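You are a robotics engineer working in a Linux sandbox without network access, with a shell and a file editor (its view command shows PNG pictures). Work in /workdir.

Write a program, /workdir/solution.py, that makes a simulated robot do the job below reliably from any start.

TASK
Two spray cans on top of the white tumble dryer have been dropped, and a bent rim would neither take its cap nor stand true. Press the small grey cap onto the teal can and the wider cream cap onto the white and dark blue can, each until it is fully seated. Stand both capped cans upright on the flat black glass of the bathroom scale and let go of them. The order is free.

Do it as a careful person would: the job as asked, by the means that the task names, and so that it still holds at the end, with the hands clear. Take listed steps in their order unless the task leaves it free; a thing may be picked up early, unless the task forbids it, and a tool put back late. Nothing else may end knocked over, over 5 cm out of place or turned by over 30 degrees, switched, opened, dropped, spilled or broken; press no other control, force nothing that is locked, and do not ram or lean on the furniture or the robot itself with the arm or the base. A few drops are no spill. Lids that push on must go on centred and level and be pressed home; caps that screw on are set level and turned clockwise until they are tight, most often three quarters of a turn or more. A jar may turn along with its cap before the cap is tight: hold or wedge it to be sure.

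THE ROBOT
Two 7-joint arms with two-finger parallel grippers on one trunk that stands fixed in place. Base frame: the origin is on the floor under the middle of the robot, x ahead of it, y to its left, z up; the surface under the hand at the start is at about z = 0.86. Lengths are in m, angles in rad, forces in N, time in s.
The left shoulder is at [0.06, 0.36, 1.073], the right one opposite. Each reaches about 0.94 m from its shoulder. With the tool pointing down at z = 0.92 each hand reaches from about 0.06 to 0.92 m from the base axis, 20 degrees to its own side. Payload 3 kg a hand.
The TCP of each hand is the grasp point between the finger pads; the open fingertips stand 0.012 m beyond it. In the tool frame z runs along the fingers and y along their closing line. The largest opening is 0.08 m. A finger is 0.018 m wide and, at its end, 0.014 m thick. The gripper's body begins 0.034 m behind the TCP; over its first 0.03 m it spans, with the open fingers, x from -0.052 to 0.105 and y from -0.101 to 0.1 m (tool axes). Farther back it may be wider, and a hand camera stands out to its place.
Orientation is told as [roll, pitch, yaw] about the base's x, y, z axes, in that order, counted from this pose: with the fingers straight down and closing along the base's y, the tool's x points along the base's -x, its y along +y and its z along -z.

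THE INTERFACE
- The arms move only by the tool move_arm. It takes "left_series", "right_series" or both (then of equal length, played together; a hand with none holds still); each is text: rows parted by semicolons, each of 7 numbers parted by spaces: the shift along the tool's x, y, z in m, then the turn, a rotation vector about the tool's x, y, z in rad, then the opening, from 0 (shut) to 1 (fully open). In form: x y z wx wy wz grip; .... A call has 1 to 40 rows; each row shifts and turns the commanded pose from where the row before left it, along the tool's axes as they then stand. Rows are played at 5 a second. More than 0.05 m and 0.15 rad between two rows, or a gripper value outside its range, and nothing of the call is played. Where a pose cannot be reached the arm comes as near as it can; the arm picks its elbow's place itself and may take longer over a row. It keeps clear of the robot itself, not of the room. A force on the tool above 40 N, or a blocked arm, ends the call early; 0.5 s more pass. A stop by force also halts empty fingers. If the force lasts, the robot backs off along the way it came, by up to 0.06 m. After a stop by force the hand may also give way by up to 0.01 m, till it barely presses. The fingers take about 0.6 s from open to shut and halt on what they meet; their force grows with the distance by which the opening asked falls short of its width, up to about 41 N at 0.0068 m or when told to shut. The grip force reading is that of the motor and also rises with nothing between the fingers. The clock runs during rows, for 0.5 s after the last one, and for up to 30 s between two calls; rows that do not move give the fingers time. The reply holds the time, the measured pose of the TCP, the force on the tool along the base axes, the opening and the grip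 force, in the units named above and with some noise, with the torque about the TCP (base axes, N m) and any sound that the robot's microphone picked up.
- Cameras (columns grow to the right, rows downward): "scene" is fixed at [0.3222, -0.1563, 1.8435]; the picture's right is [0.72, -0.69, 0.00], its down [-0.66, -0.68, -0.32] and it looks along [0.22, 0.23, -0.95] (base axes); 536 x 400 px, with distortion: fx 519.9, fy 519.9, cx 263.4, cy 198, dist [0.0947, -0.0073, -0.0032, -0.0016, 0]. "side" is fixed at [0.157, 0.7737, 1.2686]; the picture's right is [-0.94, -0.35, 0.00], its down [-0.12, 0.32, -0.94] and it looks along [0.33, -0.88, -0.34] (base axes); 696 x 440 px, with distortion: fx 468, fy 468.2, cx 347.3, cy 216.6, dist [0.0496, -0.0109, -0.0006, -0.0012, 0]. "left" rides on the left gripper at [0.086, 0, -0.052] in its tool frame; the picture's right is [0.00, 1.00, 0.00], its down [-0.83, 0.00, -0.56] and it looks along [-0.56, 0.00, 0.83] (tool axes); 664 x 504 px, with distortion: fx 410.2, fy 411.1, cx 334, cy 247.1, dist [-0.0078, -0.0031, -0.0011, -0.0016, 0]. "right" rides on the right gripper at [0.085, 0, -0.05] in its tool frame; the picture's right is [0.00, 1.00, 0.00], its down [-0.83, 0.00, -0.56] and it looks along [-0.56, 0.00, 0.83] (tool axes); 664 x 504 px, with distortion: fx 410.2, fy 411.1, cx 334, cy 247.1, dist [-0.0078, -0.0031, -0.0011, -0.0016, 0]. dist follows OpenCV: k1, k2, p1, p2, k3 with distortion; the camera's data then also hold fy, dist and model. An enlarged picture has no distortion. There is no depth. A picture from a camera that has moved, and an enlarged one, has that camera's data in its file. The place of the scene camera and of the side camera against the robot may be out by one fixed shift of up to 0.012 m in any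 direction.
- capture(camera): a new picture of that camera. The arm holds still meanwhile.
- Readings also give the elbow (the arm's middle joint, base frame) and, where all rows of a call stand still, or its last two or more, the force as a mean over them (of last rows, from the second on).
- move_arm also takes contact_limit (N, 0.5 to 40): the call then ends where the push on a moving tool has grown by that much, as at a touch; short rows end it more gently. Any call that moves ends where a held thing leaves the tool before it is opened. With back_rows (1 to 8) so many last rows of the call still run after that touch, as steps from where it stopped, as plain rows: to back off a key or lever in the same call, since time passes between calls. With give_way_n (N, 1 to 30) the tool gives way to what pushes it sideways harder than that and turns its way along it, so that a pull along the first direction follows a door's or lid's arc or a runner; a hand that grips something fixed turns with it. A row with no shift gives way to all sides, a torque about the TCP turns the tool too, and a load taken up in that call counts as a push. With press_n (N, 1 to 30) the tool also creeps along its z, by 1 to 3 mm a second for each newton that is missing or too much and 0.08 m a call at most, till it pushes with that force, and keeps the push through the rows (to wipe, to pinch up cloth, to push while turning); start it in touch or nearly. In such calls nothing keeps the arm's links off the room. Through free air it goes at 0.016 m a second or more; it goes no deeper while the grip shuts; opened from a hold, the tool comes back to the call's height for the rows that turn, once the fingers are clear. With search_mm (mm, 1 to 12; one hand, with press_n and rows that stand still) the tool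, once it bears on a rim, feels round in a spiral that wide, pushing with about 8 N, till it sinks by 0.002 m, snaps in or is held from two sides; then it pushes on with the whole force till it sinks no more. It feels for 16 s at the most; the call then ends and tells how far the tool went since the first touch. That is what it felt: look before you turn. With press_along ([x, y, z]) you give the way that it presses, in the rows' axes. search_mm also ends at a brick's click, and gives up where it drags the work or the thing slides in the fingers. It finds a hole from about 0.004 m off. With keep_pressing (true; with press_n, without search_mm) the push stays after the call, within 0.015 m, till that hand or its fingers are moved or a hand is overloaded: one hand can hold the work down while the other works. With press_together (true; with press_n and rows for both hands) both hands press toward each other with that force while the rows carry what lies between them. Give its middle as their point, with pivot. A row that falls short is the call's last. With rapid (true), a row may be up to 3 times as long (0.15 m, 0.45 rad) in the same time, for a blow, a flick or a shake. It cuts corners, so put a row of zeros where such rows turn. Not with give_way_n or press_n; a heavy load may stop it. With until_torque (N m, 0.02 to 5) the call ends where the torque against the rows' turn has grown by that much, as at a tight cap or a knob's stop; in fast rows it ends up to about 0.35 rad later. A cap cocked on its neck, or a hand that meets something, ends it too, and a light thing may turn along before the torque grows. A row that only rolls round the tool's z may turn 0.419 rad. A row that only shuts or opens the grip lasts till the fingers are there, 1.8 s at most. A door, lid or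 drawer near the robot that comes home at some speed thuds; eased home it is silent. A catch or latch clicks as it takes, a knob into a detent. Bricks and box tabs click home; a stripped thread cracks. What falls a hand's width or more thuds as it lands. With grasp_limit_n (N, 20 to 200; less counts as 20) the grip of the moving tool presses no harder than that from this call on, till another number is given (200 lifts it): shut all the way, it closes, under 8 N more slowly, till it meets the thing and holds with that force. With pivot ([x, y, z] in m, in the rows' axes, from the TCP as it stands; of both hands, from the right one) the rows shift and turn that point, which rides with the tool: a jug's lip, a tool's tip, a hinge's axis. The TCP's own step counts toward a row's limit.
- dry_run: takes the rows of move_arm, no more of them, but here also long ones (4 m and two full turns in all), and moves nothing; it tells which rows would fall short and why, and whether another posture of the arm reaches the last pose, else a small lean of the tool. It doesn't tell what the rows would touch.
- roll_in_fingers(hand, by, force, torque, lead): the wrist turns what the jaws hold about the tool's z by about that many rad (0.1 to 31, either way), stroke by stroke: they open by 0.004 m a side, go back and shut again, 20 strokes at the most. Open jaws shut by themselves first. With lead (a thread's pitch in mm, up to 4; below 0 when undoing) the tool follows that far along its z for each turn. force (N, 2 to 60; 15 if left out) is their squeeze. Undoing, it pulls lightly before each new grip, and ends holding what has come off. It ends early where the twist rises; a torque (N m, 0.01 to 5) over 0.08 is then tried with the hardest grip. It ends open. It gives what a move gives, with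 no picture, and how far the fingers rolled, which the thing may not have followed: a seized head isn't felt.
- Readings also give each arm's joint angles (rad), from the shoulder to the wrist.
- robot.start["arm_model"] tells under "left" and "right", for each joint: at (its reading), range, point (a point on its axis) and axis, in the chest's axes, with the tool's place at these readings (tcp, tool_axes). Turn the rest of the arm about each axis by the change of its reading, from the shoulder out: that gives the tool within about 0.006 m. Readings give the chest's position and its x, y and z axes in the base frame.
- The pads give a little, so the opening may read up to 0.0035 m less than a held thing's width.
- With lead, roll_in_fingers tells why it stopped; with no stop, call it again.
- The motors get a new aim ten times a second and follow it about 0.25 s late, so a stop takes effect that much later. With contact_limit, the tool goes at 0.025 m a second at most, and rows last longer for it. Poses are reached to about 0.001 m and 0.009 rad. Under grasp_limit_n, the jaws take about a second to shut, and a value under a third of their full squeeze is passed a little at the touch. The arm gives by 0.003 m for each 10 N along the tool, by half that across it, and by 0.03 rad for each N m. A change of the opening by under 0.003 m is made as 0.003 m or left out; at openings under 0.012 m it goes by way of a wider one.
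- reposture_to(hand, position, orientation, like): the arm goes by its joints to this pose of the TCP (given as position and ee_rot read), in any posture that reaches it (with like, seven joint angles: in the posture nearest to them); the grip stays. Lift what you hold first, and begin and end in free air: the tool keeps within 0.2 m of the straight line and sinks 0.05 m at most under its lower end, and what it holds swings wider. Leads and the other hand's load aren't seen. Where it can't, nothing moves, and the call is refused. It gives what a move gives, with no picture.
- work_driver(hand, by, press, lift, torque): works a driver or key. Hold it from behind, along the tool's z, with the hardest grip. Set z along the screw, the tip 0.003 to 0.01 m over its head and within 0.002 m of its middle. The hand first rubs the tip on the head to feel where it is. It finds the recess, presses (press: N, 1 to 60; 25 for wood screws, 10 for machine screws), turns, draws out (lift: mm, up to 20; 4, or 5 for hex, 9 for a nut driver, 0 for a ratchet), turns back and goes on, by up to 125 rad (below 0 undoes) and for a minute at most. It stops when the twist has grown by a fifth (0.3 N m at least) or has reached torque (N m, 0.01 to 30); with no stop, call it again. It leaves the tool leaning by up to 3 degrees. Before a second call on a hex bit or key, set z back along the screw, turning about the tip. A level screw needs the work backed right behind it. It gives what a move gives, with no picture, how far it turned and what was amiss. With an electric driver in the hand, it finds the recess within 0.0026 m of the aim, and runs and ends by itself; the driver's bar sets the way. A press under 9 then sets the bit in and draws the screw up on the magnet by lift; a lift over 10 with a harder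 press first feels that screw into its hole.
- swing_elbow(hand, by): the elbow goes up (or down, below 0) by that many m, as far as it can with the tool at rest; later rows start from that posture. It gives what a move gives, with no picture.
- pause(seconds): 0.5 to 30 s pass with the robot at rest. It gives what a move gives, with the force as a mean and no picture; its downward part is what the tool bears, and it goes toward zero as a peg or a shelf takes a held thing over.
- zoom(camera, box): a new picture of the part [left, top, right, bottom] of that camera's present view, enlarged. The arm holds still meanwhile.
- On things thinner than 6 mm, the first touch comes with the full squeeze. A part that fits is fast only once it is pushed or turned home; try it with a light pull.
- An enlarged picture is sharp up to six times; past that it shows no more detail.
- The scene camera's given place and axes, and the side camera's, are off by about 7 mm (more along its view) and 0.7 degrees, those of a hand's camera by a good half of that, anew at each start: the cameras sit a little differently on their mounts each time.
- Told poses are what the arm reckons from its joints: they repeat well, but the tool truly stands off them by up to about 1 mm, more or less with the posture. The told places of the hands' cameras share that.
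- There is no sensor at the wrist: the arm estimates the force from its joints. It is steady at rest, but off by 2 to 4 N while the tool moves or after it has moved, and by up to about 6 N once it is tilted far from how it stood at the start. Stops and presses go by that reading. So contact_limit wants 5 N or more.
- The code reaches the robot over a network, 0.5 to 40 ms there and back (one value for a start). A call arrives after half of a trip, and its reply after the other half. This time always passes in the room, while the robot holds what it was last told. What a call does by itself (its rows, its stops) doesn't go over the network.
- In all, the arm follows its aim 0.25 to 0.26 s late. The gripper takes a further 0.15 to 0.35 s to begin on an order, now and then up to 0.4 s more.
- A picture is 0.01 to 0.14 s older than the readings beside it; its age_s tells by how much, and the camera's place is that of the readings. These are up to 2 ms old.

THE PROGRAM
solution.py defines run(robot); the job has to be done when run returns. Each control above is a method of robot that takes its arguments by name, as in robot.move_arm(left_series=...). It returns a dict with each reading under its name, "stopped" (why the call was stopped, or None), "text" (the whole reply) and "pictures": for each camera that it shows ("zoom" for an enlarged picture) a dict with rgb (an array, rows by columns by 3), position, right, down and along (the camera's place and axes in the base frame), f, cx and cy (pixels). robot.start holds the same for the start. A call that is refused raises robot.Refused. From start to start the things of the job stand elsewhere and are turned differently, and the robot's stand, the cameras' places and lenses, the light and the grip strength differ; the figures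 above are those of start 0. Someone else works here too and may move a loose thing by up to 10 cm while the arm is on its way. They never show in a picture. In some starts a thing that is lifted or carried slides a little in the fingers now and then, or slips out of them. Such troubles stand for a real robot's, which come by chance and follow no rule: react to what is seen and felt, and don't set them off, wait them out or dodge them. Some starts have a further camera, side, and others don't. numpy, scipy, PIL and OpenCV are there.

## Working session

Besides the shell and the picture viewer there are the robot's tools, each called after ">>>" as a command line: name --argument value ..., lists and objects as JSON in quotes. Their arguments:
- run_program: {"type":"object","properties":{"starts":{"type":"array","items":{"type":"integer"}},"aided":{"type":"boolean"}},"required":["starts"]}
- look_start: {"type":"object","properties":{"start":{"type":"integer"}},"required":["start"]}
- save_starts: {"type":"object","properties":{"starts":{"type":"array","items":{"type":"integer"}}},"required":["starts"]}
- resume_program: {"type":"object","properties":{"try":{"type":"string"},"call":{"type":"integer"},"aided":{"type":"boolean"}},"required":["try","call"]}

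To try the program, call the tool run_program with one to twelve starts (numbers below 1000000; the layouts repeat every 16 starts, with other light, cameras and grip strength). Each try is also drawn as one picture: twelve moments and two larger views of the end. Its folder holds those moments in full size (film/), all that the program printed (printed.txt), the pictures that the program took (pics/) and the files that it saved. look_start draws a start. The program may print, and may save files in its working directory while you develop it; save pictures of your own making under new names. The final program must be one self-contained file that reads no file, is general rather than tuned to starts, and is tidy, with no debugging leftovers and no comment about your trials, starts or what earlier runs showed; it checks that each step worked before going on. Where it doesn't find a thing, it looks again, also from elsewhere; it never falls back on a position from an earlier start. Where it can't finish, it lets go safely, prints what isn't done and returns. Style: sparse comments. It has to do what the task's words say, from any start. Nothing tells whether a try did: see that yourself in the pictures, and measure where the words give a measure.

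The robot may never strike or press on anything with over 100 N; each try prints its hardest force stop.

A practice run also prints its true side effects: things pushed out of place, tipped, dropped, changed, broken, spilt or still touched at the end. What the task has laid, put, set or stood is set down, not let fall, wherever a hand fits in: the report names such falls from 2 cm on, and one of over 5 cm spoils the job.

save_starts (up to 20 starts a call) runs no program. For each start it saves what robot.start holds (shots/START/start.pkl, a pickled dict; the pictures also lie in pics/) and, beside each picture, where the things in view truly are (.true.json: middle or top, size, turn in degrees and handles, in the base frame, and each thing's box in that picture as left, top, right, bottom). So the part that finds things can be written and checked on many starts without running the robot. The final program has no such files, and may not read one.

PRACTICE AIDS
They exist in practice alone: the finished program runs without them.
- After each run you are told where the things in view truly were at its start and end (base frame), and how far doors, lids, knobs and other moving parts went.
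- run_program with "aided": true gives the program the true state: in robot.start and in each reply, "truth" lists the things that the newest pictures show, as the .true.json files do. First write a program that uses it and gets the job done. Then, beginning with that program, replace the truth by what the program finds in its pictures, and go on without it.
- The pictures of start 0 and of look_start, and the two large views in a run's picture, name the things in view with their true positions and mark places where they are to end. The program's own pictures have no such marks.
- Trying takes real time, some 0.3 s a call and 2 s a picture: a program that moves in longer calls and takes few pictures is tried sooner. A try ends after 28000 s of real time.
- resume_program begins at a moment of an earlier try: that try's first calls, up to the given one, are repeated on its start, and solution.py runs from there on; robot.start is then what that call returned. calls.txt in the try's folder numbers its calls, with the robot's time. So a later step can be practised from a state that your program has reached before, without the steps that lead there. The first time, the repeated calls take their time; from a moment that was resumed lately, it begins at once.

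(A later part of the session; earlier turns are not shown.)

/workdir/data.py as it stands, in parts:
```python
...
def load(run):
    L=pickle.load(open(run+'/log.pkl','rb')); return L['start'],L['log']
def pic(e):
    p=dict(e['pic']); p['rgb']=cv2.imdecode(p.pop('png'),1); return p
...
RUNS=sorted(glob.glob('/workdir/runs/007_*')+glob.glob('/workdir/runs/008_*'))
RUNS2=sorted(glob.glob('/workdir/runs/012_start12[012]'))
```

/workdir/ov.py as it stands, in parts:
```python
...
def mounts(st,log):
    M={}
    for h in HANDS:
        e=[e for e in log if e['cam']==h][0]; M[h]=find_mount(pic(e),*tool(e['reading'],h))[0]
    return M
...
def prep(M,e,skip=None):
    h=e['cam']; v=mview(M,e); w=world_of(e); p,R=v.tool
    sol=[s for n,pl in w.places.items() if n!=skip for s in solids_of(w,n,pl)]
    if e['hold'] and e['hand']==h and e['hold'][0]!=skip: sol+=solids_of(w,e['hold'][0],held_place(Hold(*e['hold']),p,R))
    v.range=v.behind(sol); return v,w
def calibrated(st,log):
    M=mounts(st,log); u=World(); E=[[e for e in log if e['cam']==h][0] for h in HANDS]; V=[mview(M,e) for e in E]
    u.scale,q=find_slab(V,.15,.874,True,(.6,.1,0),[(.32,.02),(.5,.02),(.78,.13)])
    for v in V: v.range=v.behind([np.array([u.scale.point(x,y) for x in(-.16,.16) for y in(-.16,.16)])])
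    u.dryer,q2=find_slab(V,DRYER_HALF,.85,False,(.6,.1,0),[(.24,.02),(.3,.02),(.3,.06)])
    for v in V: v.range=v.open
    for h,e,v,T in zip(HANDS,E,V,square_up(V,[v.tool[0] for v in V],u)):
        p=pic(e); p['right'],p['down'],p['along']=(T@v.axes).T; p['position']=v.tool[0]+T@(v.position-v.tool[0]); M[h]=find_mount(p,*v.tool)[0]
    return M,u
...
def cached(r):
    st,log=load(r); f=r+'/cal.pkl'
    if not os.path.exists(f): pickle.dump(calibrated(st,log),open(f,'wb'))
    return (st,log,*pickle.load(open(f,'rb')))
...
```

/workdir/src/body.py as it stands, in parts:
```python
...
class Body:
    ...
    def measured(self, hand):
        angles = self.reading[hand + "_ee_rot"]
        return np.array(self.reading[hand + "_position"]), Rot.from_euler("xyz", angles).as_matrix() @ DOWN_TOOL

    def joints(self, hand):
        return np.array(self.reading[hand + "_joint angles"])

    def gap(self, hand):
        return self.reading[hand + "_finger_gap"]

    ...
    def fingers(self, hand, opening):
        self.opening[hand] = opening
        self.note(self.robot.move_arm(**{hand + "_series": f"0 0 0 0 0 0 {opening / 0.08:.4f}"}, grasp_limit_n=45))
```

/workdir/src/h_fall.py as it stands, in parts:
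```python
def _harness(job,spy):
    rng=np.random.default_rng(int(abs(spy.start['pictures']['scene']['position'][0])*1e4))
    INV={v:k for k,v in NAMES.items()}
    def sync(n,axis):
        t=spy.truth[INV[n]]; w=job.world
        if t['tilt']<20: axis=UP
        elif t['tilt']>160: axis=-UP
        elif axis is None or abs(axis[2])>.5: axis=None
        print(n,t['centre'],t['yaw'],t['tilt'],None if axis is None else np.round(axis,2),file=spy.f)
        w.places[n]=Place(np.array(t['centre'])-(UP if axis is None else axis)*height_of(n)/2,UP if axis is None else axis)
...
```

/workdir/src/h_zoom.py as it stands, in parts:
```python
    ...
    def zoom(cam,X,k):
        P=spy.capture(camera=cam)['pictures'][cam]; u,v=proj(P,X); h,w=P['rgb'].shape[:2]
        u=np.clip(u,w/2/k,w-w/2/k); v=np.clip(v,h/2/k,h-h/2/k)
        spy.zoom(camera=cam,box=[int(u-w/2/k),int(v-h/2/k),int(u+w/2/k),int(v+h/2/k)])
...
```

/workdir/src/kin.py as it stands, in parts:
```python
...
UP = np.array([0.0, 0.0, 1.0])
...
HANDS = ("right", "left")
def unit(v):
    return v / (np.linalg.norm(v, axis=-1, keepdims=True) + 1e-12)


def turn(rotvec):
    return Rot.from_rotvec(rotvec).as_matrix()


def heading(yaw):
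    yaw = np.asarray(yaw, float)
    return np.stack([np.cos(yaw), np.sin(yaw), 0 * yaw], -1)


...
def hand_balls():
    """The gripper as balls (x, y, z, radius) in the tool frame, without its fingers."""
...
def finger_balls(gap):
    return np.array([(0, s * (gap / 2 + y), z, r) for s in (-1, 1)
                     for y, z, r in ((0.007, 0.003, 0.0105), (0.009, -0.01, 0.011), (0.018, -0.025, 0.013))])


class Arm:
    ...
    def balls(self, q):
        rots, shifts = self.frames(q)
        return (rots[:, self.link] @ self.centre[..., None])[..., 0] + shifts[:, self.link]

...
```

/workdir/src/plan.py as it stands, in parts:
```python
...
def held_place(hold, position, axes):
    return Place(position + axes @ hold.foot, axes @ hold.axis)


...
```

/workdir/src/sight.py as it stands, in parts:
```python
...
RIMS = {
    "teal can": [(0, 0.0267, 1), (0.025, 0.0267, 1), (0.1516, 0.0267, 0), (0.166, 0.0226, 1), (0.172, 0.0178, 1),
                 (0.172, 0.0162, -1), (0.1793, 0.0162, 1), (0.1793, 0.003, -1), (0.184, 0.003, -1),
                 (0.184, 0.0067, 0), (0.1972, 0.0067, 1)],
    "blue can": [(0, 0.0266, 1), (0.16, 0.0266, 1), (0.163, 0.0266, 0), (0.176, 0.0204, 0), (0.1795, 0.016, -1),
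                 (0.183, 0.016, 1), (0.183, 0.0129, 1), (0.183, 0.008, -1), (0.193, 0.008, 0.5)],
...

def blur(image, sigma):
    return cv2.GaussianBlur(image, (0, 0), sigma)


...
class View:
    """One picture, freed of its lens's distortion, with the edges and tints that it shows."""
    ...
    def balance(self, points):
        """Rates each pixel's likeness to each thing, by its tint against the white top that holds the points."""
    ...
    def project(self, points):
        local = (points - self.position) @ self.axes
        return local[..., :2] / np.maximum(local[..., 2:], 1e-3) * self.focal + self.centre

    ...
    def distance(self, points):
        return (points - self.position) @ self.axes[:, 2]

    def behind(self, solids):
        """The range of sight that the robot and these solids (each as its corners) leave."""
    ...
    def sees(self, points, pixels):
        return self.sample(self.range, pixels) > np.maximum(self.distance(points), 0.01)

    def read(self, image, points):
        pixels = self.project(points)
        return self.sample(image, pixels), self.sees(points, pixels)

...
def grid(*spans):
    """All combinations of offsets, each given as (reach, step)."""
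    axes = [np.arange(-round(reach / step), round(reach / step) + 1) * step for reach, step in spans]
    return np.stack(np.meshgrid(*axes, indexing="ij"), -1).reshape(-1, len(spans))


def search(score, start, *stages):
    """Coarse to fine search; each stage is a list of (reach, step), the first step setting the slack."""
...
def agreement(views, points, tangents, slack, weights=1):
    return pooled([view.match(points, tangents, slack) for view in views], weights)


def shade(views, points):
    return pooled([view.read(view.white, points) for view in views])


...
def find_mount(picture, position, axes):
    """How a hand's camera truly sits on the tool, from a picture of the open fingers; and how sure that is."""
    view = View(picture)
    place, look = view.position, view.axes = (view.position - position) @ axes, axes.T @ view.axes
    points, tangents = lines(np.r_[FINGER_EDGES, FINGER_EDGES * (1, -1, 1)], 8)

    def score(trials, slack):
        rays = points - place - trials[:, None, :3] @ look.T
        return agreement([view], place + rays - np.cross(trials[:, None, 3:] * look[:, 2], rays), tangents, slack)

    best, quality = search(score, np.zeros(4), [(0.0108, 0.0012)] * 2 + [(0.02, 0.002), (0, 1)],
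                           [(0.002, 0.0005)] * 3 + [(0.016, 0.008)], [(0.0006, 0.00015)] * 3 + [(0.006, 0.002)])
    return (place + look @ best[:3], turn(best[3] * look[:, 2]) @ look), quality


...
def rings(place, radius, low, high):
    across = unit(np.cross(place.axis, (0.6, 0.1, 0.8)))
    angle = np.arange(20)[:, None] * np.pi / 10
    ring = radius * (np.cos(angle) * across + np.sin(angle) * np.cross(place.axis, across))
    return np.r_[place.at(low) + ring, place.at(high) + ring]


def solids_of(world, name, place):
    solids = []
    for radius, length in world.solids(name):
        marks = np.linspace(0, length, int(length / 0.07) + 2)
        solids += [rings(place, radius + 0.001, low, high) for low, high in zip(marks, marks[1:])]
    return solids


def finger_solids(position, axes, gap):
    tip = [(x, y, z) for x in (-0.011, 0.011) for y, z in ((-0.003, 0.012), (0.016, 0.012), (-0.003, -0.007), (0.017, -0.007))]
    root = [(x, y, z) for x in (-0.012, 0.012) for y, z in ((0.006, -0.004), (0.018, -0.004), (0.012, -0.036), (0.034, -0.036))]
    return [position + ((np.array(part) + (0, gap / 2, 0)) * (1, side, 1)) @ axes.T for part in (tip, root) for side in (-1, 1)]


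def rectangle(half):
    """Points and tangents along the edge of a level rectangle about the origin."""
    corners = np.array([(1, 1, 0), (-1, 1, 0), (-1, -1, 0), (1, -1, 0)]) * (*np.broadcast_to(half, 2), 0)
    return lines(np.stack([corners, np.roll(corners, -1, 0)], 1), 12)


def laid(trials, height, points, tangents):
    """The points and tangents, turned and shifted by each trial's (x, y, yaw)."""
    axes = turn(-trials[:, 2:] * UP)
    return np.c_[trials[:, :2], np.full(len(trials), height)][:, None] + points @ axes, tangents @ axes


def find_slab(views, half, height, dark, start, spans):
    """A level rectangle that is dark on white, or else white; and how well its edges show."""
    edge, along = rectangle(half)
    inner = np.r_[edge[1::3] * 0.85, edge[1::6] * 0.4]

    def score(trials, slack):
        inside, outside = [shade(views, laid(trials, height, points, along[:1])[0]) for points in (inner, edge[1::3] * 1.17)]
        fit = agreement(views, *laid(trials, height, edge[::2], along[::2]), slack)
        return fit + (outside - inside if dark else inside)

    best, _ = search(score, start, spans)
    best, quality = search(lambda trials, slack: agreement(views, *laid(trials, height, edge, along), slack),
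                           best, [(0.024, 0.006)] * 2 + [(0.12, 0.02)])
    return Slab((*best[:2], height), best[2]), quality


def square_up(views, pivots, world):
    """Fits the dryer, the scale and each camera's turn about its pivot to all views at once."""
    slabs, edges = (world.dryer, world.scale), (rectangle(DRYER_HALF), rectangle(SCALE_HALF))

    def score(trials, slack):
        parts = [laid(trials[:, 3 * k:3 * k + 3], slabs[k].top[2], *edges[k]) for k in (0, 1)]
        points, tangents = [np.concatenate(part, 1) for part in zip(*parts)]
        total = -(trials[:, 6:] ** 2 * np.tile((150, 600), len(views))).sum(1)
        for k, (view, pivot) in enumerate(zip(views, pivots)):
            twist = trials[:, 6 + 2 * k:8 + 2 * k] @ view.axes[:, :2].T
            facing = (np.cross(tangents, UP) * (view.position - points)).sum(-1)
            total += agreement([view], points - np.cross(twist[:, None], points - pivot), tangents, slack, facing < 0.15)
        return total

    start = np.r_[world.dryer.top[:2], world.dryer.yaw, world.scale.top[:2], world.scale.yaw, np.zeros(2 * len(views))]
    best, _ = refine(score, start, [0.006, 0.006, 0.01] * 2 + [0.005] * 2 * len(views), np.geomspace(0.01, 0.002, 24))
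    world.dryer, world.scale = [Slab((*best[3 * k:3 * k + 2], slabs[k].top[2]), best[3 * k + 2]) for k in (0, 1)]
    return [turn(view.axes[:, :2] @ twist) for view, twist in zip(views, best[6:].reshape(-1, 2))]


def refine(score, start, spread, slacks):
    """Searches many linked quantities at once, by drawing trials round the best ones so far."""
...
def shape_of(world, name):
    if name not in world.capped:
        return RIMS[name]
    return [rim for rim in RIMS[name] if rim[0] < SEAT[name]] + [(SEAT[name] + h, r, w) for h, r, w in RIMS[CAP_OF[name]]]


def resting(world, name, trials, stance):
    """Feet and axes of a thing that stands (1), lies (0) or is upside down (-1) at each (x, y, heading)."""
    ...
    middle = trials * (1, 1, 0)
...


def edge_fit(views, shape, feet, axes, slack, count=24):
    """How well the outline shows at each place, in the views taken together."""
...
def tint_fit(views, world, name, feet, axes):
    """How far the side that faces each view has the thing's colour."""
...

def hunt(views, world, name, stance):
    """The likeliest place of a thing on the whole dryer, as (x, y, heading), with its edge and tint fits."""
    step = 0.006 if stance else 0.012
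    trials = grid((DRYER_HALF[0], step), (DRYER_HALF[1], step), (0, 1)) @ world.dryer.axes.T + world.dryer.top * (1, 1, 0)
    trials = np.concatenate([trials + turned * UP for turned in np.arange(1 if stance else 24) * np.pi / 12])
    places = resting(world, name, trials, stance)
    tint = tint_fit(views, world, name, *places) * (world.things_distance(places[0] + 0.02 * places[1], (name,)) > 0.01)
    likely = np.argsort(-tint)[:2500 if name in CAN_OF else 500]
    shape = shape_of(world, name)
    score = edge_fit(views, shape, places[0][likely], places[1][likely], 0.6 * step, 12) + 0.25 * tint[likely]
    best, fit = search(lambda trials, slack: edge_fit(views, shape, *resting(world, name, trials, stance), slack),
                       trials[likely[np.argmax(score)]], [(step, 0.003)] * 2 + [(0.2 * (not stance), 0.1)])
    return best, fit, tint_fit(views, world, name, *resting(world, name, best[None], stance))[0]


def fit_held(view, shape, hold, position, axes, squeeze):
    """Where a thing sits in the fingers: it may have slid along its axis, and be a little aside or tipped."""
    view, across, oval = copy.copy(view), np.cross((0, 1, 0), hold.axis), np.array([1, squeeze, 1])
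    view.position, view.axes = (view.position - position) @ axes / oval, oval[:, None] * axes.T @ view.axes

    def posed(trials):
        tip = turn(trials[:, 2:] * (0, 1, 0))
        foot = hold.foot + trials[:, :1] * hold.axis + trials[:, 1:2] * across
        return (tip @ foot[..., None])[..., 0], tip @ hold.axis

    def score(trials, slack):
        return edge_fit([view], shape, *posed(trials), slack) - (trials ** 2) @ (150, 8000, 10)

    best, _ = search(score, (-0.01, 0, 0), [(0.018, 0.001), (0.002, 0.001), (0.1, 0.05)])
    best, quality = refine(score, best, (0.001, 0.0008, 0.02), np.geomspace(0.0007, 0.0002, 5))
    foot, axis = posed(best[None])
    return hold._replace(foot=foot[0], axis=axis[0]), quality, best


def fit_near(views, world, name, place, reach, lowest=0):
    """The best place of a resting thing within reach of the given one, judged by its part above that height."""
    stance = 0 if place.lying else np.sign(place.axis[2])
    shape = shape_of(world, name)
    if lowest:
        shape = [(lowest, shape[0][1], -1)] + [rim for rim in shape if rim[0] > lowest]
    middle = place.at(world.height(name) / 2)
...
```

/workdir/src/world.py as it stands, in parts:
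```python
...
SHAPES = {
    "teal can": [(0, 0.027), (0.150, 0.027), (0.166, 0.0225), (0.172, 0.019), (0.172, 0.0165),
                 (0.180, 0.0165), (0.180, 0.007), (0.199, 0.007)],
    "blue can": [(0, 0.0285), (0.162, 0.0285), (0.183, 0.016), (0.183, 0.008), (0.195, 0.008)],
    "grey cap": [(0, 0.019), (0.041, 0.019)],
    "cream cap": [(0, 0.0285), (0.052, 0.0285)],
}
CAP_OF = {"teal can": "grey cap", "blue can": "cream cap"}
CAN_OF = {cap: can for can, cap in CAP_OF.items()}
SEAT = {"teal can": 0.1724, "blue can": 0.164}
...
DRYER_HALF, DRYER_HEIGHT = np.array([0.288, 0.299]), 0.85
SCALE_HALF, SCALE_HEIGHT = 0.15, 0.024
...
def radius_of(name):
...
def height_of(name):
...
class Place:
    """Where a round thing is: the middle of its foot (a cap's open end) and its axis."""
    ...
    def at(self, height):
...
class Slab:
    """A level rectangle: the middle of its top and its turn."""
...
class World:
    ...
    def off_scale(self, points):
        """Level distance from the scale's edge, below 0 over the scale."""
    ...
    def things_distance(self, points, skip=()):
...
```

```bash
cd /workdir && python3 - <<'E'
s=open('src/sight.py').read()
s=s.replace('''        return edge_fit([view], shape, *posed(trials), slack) - (trials ** 2) @ (150, 8000, 10)

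    best, _ = search(score, (-0.01, 0, 0), [(0.018, 0.001), (0.002, 0.001), (0.1, 0.05)])
    best, quality = refine(score, best, (0.001, 0.0008, 0.02), np.geomspace(0.0007, 0.0002, 5))
''','''        return edge_fit([view], shape, *posed(trials), slack) - np.tanh(np.abs(trials) / (0.004, 0.001, 0.03)) @ (0.03, 0.12, 0.1)

    best, quality = search(score, (-0.009, 0, 0), [(0.018, 0.001), (0.012, 0.001), (0.2, 0.1)],
                           [(0.001, 0.00025), (0.001, 0.0005), (0.075, 0.025)])
''')
open('src/sight.py','w').write(s)
E
OMP_NUM_THREADS=1 python3 ev4.py | cut -c1-170
```

```text
100 gr [-0.7  0.   0. ] q0.33 e[-0.2  0.4 -0.6] can[ 0.2 -0.4] q0.42 rel 0.9| cr [-0.7  1.   0. ] q0.39 e[ 0.9  0.2 -1.2] can[-0.2 -0.2] q0.34 rel 1.2|
101 gr [-1.2  0.   0. ] q0.27 e[-0.4  0.4 -0.7] can[-0.2  0.4] q0.50 rel 0.2| cl [-1.  0.  0.] q0.41 e[ 0.5  0.4 -0.9] can[0. 0.] q0.41 rel 0.6|
102 cr [-0.7  0.   0. ] q0.32 e[ 0.6 -0.3 -1.4] can[0.2 0.6] q0.50 rel 1.0| gl [-0.2  0.   0. ] q0.46 e[0.3 0.3 0. ] can[0.2 0.2] q0.42 rel 0.2|
103 cl [0.5 0.  0. ] q0.35 e[-0.2  0.2  0.1] can[-0.2  0.2] q0.33 rel 0.0| gr [-7.8  0.   0. ] q0.36 e[-0.7 -0.7  0.8] can[-0.2  0.4] q0.46 rel 1.2|
t96 cr [-1.  0.  0.] q0.41 e[ 0.7 -0.8 -1. ] can[ 0.2 -0.2] q0.50 rel 0.8| gr [-1.  0.  0.] q0.36 e[ 0.7 -0.2 -0.9] can[ 0.2 -0.6] q0.58 rel 0.7|
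t97 gl [0.3 0.  0. ] q0.41 e[-1.2  0.2  0.2] can[-0.4 -0.6] q0.41 rel 1.1| cl [0.3 0.  0. ] q0.50 e[-0.6  0.1  0.3] can[ 0.  -0.6] q0.34 rel 1.0|
t98 gr [-0.5  0.   0. ] q0.33 e[-0.3  0.1 -0.3] can[-0.2  0.6] q0.59 rel 0.5| cl [-1.   0.5  0. ] q0.38 e[ 0.2 -0.5 -1.5] can[-0.2  0.6] q0.29 rel 1.2|
t99 cl [-1.2  0.   0. ] q0.42 e[-0.2 -0.3 -1.3] can[-0.4  0.4] q0.53 rel 0.7| gr [-0.5  0.   0. ] q0.26 e[-0.1 -0.1 -0.5] can[0. 0.] q0.51 rel 0.1|
104 cr [0. 0. 0.] q0.60 e[ 0.  -0.4  0.2] can[0. 0.] q0.39 rel 0.4| gr [-6.5  0.   1.4] q0.34 e[ 0.1 -0.6  0.1] can[ 0.  -0.2] q0.55 rel 0.4|
105 gl [-0.2  0.   0. ] q0.42 e[ 0.1 -0.  -0.4] can[-0.2  0.2] q0.49 rel 0.4| cl [-3.   0.  -1.4] q0.43 e[-0.1 -0.8 -2.5] can[-0.4  0. ] q0.40 rel 0.8|
106 cr [-1.5  0.   1.4] q0.29 e[ 0.8 -0.2 -1.7] can[ 1.  -0.2] q0.48 rel 0.2|
107 gr [-0.2  0.   0. ] q0.38 e[-0.  -0.2  0.2] can[0.  0.4] q0.51 rel 0.6| cl [-0.7  2.   0. ] q0.35 e[ 0.6  1.6 -0.7] can[0.  2.2] q0.63 rel 0.9|
108 cr [-1.  1.  0.] q0.48 e[ 0.4  0.6 -1.4] can[-0.4  0. ] q0.40 rel 1.0| gl [0. 0. 0.] q0.38 e[-0.2 -0.  -0.1] can[-0.2 -0.2] q0.40 rel 0.2|
109 cl [0.3 0.  0. ] q0.59 e[-0.2  0.4  0. ] can[ 0.2 -0.4] q0.30 rel 0.9| gr [-0.2  0.   0. ] q0.32 e[ 0.3  0.1 -0.3] can[-0.4  0.2] q0.47 rel 0.7|
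110 gl [-2.5  0.   0. ] q0.34 e[ 0.2 -0.4 -2.7] can[-0.4 -0.4] q0.44 rel 0.6| cr [-1.7  1.   0. ] q0.42 e[ 0.9  0.9 -2.1] can[-0.4 -0.2] q0.32 rel 1.7|
111 gr [ 0.8 -0.5  0. ] q0.37 e[-1.6 -0.9  1. ] can[0. 0.] q0.46 rel 1.8| cl [-2.7  0.   0. ] q0.37 e[-0.3  1.  -1. ] can[0.  0.4] q0.37 rel 0.6|
0.3817008010000009
0 [-0.0, -0.03, -0.07, -0.18] [0.83, 0.36, 0.49, 0.5]
1 [-0.25, -0.03, 0.01, -0.02] [0.65, 0.37, 0.21, 0.38]
```

```bash
cd /workdir && cat > ev6.py <<'E'
from ov2 import *
np.set_printoptions(precision=2,suppress=True,linewidth=200)
rng=np.random.default_rng(0); S={}
for r in RUNS:
    st,log,M,u=cached(r)
    for e in log:
        if e['cam'] in HANDS and e['tag'].startswith('close'):
            n=e['tag'][6:]; v,w=prep(M,e,n); pl=w.places[n]; low=.13*(n in CAP_OF)
            P,q=fit_near([v],w,n,Place(pl.foot+(.004,.005,0)),.012,low); F=[]
            for k in range(3):
                g=pl.foot+heading(rng.uniform(0,6.3))*rng.uniform(.02,.08); P2,q2=fit_near([v],w,n,Place(g),.012,low)
                if np.linalg.norm(P2.foot-pl.foot)>.003: F.append(q2)
            other=np.nan
            if n in CAP_OF:
                w2=copy.copy(w); w2.capped=w.capped^{n}; other=fit_near([v],w2,n,pl,.004,low)[1]
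            S.setdefault((n,n in w.capped,bool(e['hold'])),[]).append((np.linalg.norm(P.foot-pl.foot)*1000,q,max(F+[0]),other,q-other,int(r.split('start')[1])))
for k,a in S.items():
    a=np.array(a); print(k,len(a),'err',np.sort(a[:,0])[[len(a)//2,-2,-1]],'q',np.sort(a[:,1])[[0,1,len(a)//2]],'false',np.sort(a[:,2])[-2:],'other',np.sort(a[:,3])[-2:],np.sort(a[:,4])[:2],a[np.argmin(a[:,1]),5])
E
OMP_NUM_THREADS=1 python3 ev6.py
```

```text
('grey cap', False, False) 15 err [0.57 1.   1.02] q [0.45 0.48 0.52] false [0.15 0.18] other [nan nan] [nan nan] 97.0
('teal can', False, True) 15 err [0.45 0.63 0.72] q [0.4  0.41 0.47] false [0.12 0.13] other [0.27 0.29] [0.13 0.15] 108.0
('teal can', True, False) 42 err [0.83 2.42 8.18] q [0.34 0.36 0.44] false [0.17 0.19] other [0.38 0.38] [0.03 0.03] 98.0
('cream cap', False, False) 16 err [0.57 1.08 1.65] q [0.43 0.46 0.59] false [0.13 0.13] other [nan nan] [nan nan] 98.0
('blue can', False, True) 16 err [0.45 1.02 2.2 ] q [0.29 0.3  0.4 ] false [0.11 0.12] other [0.21 0.23] [0.12 0.13] 98.0
('blue can', True, False) 47 err [0.82 1.99 2.69] q [0.31 0.33 0.46] false [0.18 0.2 ] other [0.12 0.14] [0.2  0.22] 107.0
```

```bash
cd /workdir && python3 - <<'E'
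s=open('src/sight.py').read()
s=s[:s.index('def hunt(')]
s+='''def hunt(views, world, name, stance):
    """The likeliest place of a thing on the whole dryer."""
    step = 0.006 if stance else 0.012
    trials = grid((DRYER_HALF[0], step), (DRYER_HALF[1], step), (0, 1)) @ world.dryer.axes.T + world.dryer.top * (1, 1, 0)
    trials = np.concatenate([trials + turned * UP for turned in np.arange(1 if stance else 24) * np.pi / 12])
    feet, axes = resting(world, name, trials, stance)
    tint = tint_fit(views, world, name, feet, axes) * (world.things_distance(feet + 0.02 * axes, (name,)) > 0.01)
    likely = np.argsort(-tint)[:2500 if name in CAN_OF else 500]
    score = edge_fit(views, shape_of(world, name), feet[likely], axes[likely], 0.6 * step, 12) + 0.25 * tint[likely]
    return Place(feet[likely[np.argmax(score)]], axes[likely[np.argmax(score)]])


def fit_near(views, world, name, place, stages, lowest=0):
    """The best place of a resting thing near the given one, judged by its part above that height."""
    stance = 0 if place.lying else np.sign(place.axis[2])
    shape, height = shape_of(world, name), world.height(name)
    if lowest:
        shape = [(lowest, shape[0][1], -1)] + [rim for rim in shape if rim[0] > lowest]
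    best, fit = search(lambda trials, slack: edge_fit(views, shape, *resting(world, name, trials, stance), slack),
                       (*place.at(height / 2)[:2], np.arctan2(place.axis[1], place.axis[0])),
                       *[[(reach, step)] * 2 + [(3 * reach / height * place.lying, 3 * step / height)] for reach, step in stages])
    feet, axes = resting(world, name, best[None], stance)
    return Place(feet[0], axes[0]), fit


def spot(views, world, name, place):
    """A thing's place near the given one, and how plainly its outline and colour show there (1: just enough)."""
    place, fit = fit_near(views, world, name, place, [(0.009, 0.003)])
    return place, fit * tint_fit(views, world, name, place.foot[None], place.axis[None])[0] / PLAIN[name]


def openness(view, name, end):
    """How much brighter a cap's rim is than what lies inside it: an open end shows its shaded wall."""
    rim, inside = [view.read(view.light, rings(end, radius_of(name) - inset, 0, 0)) for inset in (0.0014, 0.0045)]
    return np.median(rim[0] - inside[0]) if (rim[1] & inside[1]).mean() > 0.7 else None


def study(view, world, name, middle):
    """How a cap rests near that point, how well that fits, and how squarely one of its ends is seen."""
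    height = height_of(name)
    guesses = [Place(middle - axis * height / 2, axis) for axis in (UP, heading(0), heading(np.pi / 2))]
    place, fit = max((fit_near([view], world, name, guess, [(0.015, 0.0025), (0.0024, 0.0008)]) for guess in guesses),
                     key=lambda found: found[1])
    if (view.position - place.foot) @ place.axis < 0:
        place = Place(place.at(height), -place.axis)
    end = Place(place.at(RIMS[name][-1][0]), place.axis)
    hollow = openness(view, name, end)
    if hollow is None:
        return place, fit, 0
    facing = unit(view.position - end.foot) @ end.axis
    return Place(place.at(height), -place.axis) if hollow > 0.04 and facing > 0.2 else place, fit, facing


def fit_held(view, shape, hold, position, axes, squeeze):
    """Where a thing, squeezed oval, sits in the fingers: it may have slid, most likely along its axis."""
    view, across, oval = copy.copy(view), np.cross((0, 1, 0), hold.axis), np.array([1, squeeze, 1])
    view.position, view.axes = (view.position - position) @ axes / oval, oval[:, None] * axes.T @ view.axes

    def posed(trials):
        tip = turn(trials[:, 2:] * (0, 1, 0))
        foot = hold.foot + trials[:, :1] * hold.axis + trials[:, 1:2] * across
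        return (tip @ foot[..., None])[..., 0], tip @ hold.axis

    def score(trials, slack):
        doubt = np.tanh(np.abs(trials) / (0.004, 0.001, 0.03)) @ (0.03, 0.12, 0.1)
        return edge_fit([view], shape, *posed(trials), slack) - doubt

    best, quality = search(score, (-0.009, 0, 0), [(0.018, 0.001), (0.012, 0.001), (0.2, 0.1)],
                           [(0.001, 0.00025), (0.001, 0.0005), (0.075, 0.025)])
    foot, axis = posed(best[None])
    return hold._replace(foot=foot[0], axis=axis[0]), quality
'''
s=s.replace('''def blur(image, sigma):''','''# The least product of edge fit and tint fit at which a thing counts as seen from afar; the least close edge fit.
PLAIN = {"teal can": 0.05, "blue can": 0.025, "cream cap": 0.07, "grey cap": 0.11}
CLOSE_FIT = 0.23


def blur(image, sigma):''').replace('}\n\n\n# The least product','}\n# The least product')
open('src/sight.py','w').write(s)
E
cat > src/eyes.py <<'E'
from body import *
from sight import *

BALL = unit(np.delete(grid((1, 1), (1, 1), (1, 1)), 13, 0))
DISPLAY = np.array([(0.084, -0.036, 0), (0.118, -0.036, 0), (0.118, 0.036, 0), (0.084, 0.036, 0)])


class Eyes:
    """Keeps the world up to date from the pictures of the two hand cameras."""

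    def __init__(self, robot, body, arms, world):
        self.robot, self.body, self.arms, self.world = robot, body, arms, world
        self.mounts, self.fallen, self.alarms = {}, set(), 0

    def capture(self, hand):
        return self.robot.capture(camera=hand)["pictures"][hand]

    def view(self, hand, picture):
        """The picture as seen from the camera's true place, with what the fingers and the other arm hide."""
        body, other = self.body, HANDS[hand == "right"]
        view, (position, axes) = View(picture), body.measured(hand)
        view.position, view.axes = position + axes @ self.mounts[hand][0], axes @ self.mounts[hand][1]
        solids = finger_solids(position, axes, body.gap(hand))
        (position, axes), tool = body.measured(other), np.r_[hand_balls(), finger_balls(body.gap(other))]
        centres = np.r_[self.arms[other].balls(body.joints(other)[None])[0], position + tool[:, :3] @ axes.T]
        solids += [centre + radius * BALL for centre, radius in zip(centres, np.r_[self.arms[other].radius, tool[:, 3]])]
        view.open = view.range = view.behind(solids)
        return view

    def cover(self, views, name=None):
        """Lets all things but that one hide what is behind them."""
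        places, body = dict(self.world.places), self.body
        if body.hold:
            places[body.hold.name] = held_place(body.hold, *body.measured(body.hand))
        solids = [solid for other, place in places.items() if other != name for solid in solids_of(self.world, other, place)]
        for view in views:
            view.range = view.behind(solids)

    def tinted(self, views):
        """Those of the views that show enough of the white top to judge colours."""
        world = self.world
        top = world.dryer.top + grid((0.27, 0.012), (0.28, 0.012), (0, 1)) @ world.dryer.axes.T
        self.cover(views)
        for view in views:
            view.balance(top[world.off_scale(top) > 0.02])
            display = view.project(world.scale.top + DISPLAY @ world.scale.axes.T).clip(-5000, 5000)
            for image in view.likeness.values():
                cv2.fillConvexPoly(image, display.astype(np.int32), 0)
        return [view for view in views if view.likeness]

    def find_room(self, pictures):
        """Finds the scale and the dryer, and by them and the open fingers how the cameras truly sit."""
        world, tools = self.world, [self.body.measured(hand) for hand in HANDS]
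        self.mounts = {hand: find_mount(picture, *tool) for hand, picture, tool in zip(HANDS, pictures, tools)}
        views = [self.view(hand, picture) for hand, picture in zip(HANDS, pictures)]
        scale, dark = find_scale(views)
        for view in views:
            view.range = view.behind([scale.top + rectangle(SCALE_HALF + 0.01)[0] @ scale.axes.T])
        dryer, white = find_slab(views, DRYER_HALF, DRYER_HEIGHT, False, [(0.24, 0.02), (0.3, 0.02), (0.3, 0.06)])
        if min(dark, white) < CLOSE_FIT:
            return False
        world.dryer, world.scale = dryer, scale
        self.cover(views)
        twists = square_up(views, [position for position, _ in tools], world)
        for hand, picture, tool, view, twist in zip(HANDS, pictures, tools, views, twists):
            right, down, along = (twist @ view.axes).T
            place = tool[0] + twist @ (view.position - tool[0])
            self.mounts[hand] = find_mount(dict(picture, position=place, right=right, down=down, along=along), *tool)
        middle = np.r_[DISPLAY * (0.2, 0.6, 0) + (0.08, 0, 0), DISPLAY * (0.2, 0.2, 0) + (0.08, 0, 0)]
        sides = [Slab(world.scale.top, world.scale.yaw + k * np.pi / 2) for k in range(4)]
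        world.scale = max(sides, key=lambda side: min(shade([view], side.top + middle @ side.axes.T) for view in views))
        return True

    def scale_moved(self, views):
        world, (edge, along) = self.world, rectangle(SCALE_HALF)
        self.cover(views)
        there = np.r_[world.scale.top[:2], world.scale.yaw] + grid((0.008, 0.004), (0.008, 0.004), (0, 1))
        old = agreement(views, *laid(there, world.scale.top[2], edge, along), 0.003).max()
        if old > 0.33:
            return False
        scale, fit = find_scale(views)
        if fit < max(old + 0.08, CLOSE_FIT):
            return False
        turned = (scale.yaw - world.scale.yaw + np.pi / 4) % (np.pi / 2) - np.pi / 4
        moved = np.linalg.norm(scale.top - world.scale.top) + SCALE_HALF * abs(turned) > 0.015
        if moved:
            world.scale = Slab(scale.top, world.scale.yaw + turned)
        return moved

    def sought(self, views, name):
        """Where the views show a thing (at its known place, if they can), or None."""
        world = self.world
        self.cover(views, name)
        if name in world.places:
            place, plain = spot(views, world, name, world.places[name])
            if plain > 1:
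                return place
        standing, lying = [spot(views, world, name, hunt(views, world, name, stance)) for stance in (1, 0)]
        place, plain = max(standing, (lying[0], 0.7 * lying[1]), key=lambda found: found[1])
        return place if plain > 1 else None

    def enlarged(self, hand, view, middle):
        """An enlarged view of the surroundings of a point, or None where the given view does not show it."""
        pixel, half = view.project(middle), np.array([0.06, 0.046]) * view.focal / view.distance(middle)
        if not view.sees(middle, pixel):
            return None
        box = np.clip(np.r_[pixel - half, pixel + half], 0, np.tile(view.size, 2) - 1)
        return self.view(hand, self.robot.zoom(camera=hand, box=box.astype(int).tolist())["pictures"]["zoom"])

    def studied(self, views, name, place):
        """A cap's place from enlarged views, which tell its open end from its top; None where they don't."""
        middle = place.at(height_of(name) / 2)
        self.cover(views, name)
        close = [view for view in (self.enlarged(*pair, middle) for pair in zip(HANDS, views)) if view]
        self.cover(close, name)
        found = [study(view, self.world, name, middle) for view in close]
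        found = [(fit * min(facing, 0.5), place) for place, fit, facing in found if fit > CLOSE_FIT and facing > 0.2]
        return max(found, key=lambda pair: pair[0])[1] if found else None

    def survey(self):
        """Looks everything over with both cameras; gives the names of what was not seen."""
        world, pictures = self.world, [self.capture(hand) for hand in HANDS]
        if world.dryer is None and not self.find_room(pictures):
            return ["dryer", "scale"]
        views = [self.view(hand, picture) for hand, picture in zip(HANDS, pictures)]
        self.scale_moved(views)
        tinted, missing = self.tinted(views), []
        for name in SHAPES:
            if CAN_OF.get(name) in world.capped or (self.body.hold and self.body.hold.name == name):
                continue
            place = self.sought(tinted, name) if tinted else None
            if place and name in CAN_OF and (name in self.fallen or not place.upright):
                place = self.studied(views, name, place)
            if place:
                world.places[name] = place
            else:
                missing.append(name)
        return missing

    def check(self, hand, name=None):
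        """Looks from close by: measures that thing's place, and raises Moved if anything is not where it was."""
        world = self.world
        views = [self.view(camera, self.capture(camera)) for camera in sorted(HANDS, key=lambda camera: camera != hand)]
        if name:
            self.cover(views, name)
            lowest = 0.13 * (name in CAP_OF and world.places[name].upright)
            place, fit = fit_near(views[:1], world, name, world.places[name],
                                  [(0.014, 0.002), (0.0018, 0.0006), (0.0004, 0.0002)], lowest)
            if fit < CLOSE_FIT:
                raise Moved(f"the {name} is not where it was")
            world.places[name] = place
        tinted = self.tinted(views)
        if self.alarms < 4 and tinted:
            moved = ["scale"] if self.scale_moved(views) else []
            for other, known in list(world.places.items()):
                place = self.sought(tinted, other) if other != name else None
                if place and np.linalg.norm((place.foot - known.foot)[:2]) > 0.015:
                    world.places[other] = place
                    moved.append(other)
            if moved:
                self.alarms += 1
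                raise Moved(f"the {moved[0]} is not where it was")
        return views[0]

    def held(self, view=None):
        """How the held thing now sits in the fingers, or None where that cannot be made out."""
        body, world = self.body, self.world
        view, name = view or self.view(body.hand, self.capture(body.hand)), body.hold.name
        gripped = CAP_OF[name] if name in world.capped else name
        shape = [(h + SEAT[name], r, w) for h, r, w in RIMS[gripped]] if name in world.capped else RIMS[name]
        self.cover([view], name)
        squeeze = min(1, body.gap(body.hand) / 2 / RIMS[gripped][0][1]) if gripped in CAN_OF else 1
        hold, fit = fit_held(view, shape, body.hold, *body.measured(body.hand), squeeze)
        return hold if fit > 0.15 else None

    def cap_gap(self, view, can):
        """How far above its seat the cap on a standing can is seen; None where no cap shows."""
        place = self.world.places[can]
        self.cover([view], can)
        best, fit = search(lambda trials, slack: edge_fit([view], RIMS[CAP_OF[can]], place.at(SEAT[can]) + trials[:, ::-1], UP, slack),
                           (0.005, 0, 0), [(0.008, 0.0005)] + [(0.001, 0.0005)] * 2)
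        return best[0] if fit > CLOSE_FIT else None
E
python3 - <<'E'
s=open('/workdir/src/sight.py').read()
s=s.replace("def find_slab(views, half, height, dark, start, spans):","def find_slab(views, half, height, dark, spans):")
s=s.replace("    best, _ = search(score, start, spans)\n","    best, _ = search(score, (0.6, 0.1, 0), spans)\n")
s=s.replace('''def square_up(''','''def find_scale(views):
    return find_slab(views, SCALE_HALF, DRYER_HEIGHT + SCALE_HEIGHT, True, [(0.32, 0.02), (0.5, 0.02), (0.78, 0.13)])


def square_up(''')
s=s.replace('''from a picture of the open fingers; and how sure that is."""''','''from a picture of the open fingers."""''')
s=s.replace('''    return (place + look @ best[:3], turn(best[3] * look[:, 2]) @ look), quality
''','''    return (place + look @ best[:3], turn(best[3] * look[:, 2]) @ look) if quality > 0.3 else (place, look)
''')
open('/workdir/src/sight.py','w').write(s)
s=open('/workdir/ov.py').read()
s=s.replace("find_mount(pic(e),*tool(e['reading'],h))[0]","find_mount(pic(e),*tool(e['reading'],h))").replace("find_mount(p,*v.tool)[0]","find_mount(p,*v.tool)")
s=s.replace("find_slab(V,.15,.874,True,(.6,.1,0),[(.32,.02),(.5,.02),(.78,.13)])","find_scale(V)").replace(".85,False,(.6,.1,0),",".85,False,")
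open('/workdir/ov.py','w').write(s)
s=open('/workdir/src/world.py').read()
old=s[s.index('    "grey cap": [(0, 0.019)'):s.index('}\nCAP_OF')]
s=s.replace(old,'    "cream cap": [(0, 0.0285), (0.052, 0.0285)],\n    "grey cap": [(0, 0.019), (0.041, 0.019)],\n')
open('/workdir/src/world.py','w').write(s)
E
cat > ev7.py <<'E'
from ov2 import *
import sight
np.set_printoptions(precision=2,suppress=True,linewidth=200)
H=[]
def spy(view,name,end,f=sight.openness):
    h=f(view,name,end); H.append(h); return h
sight.openness=spy
for r in RUNS2+sorted(glob.glob('runs/013_*'))+RUNS:
    st,log=load(r)
    if len(log)<6: continue
    st,log,M,u=cached(r); o=[]
    for e in log:
        if e['cam'] in HANDS and e['tag'].startswith(('fallen','close')) and e['tag'].endswith('cap'):
            n=e['tag'].split(' ',1)[1]; v,w=prep(M,e,n); pl=w.places[n]
            P,q,fc=study(v,w,n,pl.at(height_of(n)/2)+(.005,-.006,0))
            o.append('%s%d dot %.2f e%.0f q%.2f f%.2f h%s|'%(n[0],round(pl.axis[2]),P.axis@pl.axis,1000*np.linalg.norm(P.at(height_of(n)/2)-pl.at(height_of(n)/2)),q,fc,H[-1] and '%.2f'%H[-1]))
    print(r[-3:],*o,flush=True)
E
OMP_NUM_THREADS=1 python3 ev7.py
```

```text
120 g-1 dot 1.00 e1 q0.47 f0.74 h0.14| g-1 dot 1.00 e1 q0.63 f0.70 h0.19| c1 dot 1.00 e1 q0.63 f0.73 h-0.45| c1 dot 1.00 e1 q0.51 f0.68 h-0.10|
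121 g1 dot 1.00 e1 q0.77 f1.00 h-0.13| g1 dot 1.00 e1 q0.70 f0.84 h-0.16| c1 dot 1.00 e1 q0.46 f0.86 h-0.10| c1 dot 1.00 e1 q0.39 f0.83 h-0.06|
122 g0 dot -1.00 e0 q0.46 f-0.09 h0.01| g0 dot -1.00 e1 q0.44 f0.06 h0.01| c1 dot 1.00 e1 q0.73 f0.86 h-0.54| c1 dot 1.00 e0 q0.74 f0.96 h-1.44|
129 g0 dot -1.00 e1 q0.58 f0.30 h-0.18| g0 dot 1.00 e0 q0.59 f-0.21 h-0.19| g0 dot -1.00 e1 q0.59 f0.31 h-0.18|
133 g0 dot -1.00 e0 q0.49 f-0.05 h-0.00| g0 dot -1.00 e1 q0.58 f0.00 h0.00| g0 dot -1.00 e0 q0.52 f-0.12 h-0.01| c0 dot 1.00 e4 q0.50 f0.60 h-0.06| c0 dot -1.00 e2 q0.48 f-0.23 h-0.00| c0 dot -1.00 e2 q0.46 f-0.27 h-0.01|
135 g0 dot -1.00 e2 q0.56 f-0.05 h-0.00| g0 dot 1.00 e1 q0.52 f0.57 h0.01| g0 dot 1.00 e1 q0.55 f0.54 h-0.03|
100 g1 dot 1.00 e0 q0.48 f0.71 h0.00| c1 dot 1.00 e0 q0.56 f0.47 h-0.02|
101 g1 dot 1.00 e0 q0.50 f0.70 h0.02| c1 dot -1.00 e0 q0.66 f1.00 h0.05|
102 c1 dot 1.00 e1 q0.69 f1.00 h-0.21| g1 dot 1.00 e1 q0.49 f0.50 h-0.01|
103 c1 dot 1.00 e0 q0.48 f0.73 h0.02| g1 dot 1.00 e1 q0.49 f0.71 h0.03|
t96 c1 dot -1.00 e1 q0.56 f0.96 h0.07| g1 dot 1.00 e1 q0.53 f0.71 h0.00|
t97 g1 dot 1.00 e1 q0.46 f0.88 h-0.08| c1 dot 1.00 e0 q0.51 f0.47 h0.04|
t98 g1 dot 1.00 e1 q0.53 f0.73 h0.00| c1 dot -1.00 e1 q0.46 f0.50 h0.14|
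t99 c1 dot 1.00 e1 q0.61 f0.99 h-0.10| g1 dot 1.00 e0 q0.52 f0.71 h-0.00|
104 c1 dot 1.00 e1 q0.55 f0.70 h-0.17| g1 dot 1.00 e1 q0.55 f0.69 h0.01|
105 g1 dot 1.00 e1 q0.55 f0.50 h0.02| c1 dot 1.00 e1 q0.42 f0.88 h-0.10|
106 c1 dot -1.00 e1 q0.70 f1.00 h0.15|
107 g1 dot 1.00 e0 q0.51 f0.70 h0.02| c1 dot 1.00 e2 q0.60 f0.99 h-0.29|
108 c1 dot 1.00 e1 q0.54 f0.70 h-0.11| g1 dot 1.00 e1 q0.48 f0.96 h-0.04|
109 c1 dot -1.00 e0 q0.54 f0.47 h0.12| g1 dot 1.00 e0 q0.47 f0.71 h0.03|
110 g1 dot 1.00 e0 q0.58 f0.95 h-0.09| c1 dot -1.00 e0 q0.49 f0.47 h0.08|
111 g1 dot 1.00 e0 q0.51 f0.71 h0.01| c1 dot 1.00 e1 q0.60 f1.00 h0.03|
```

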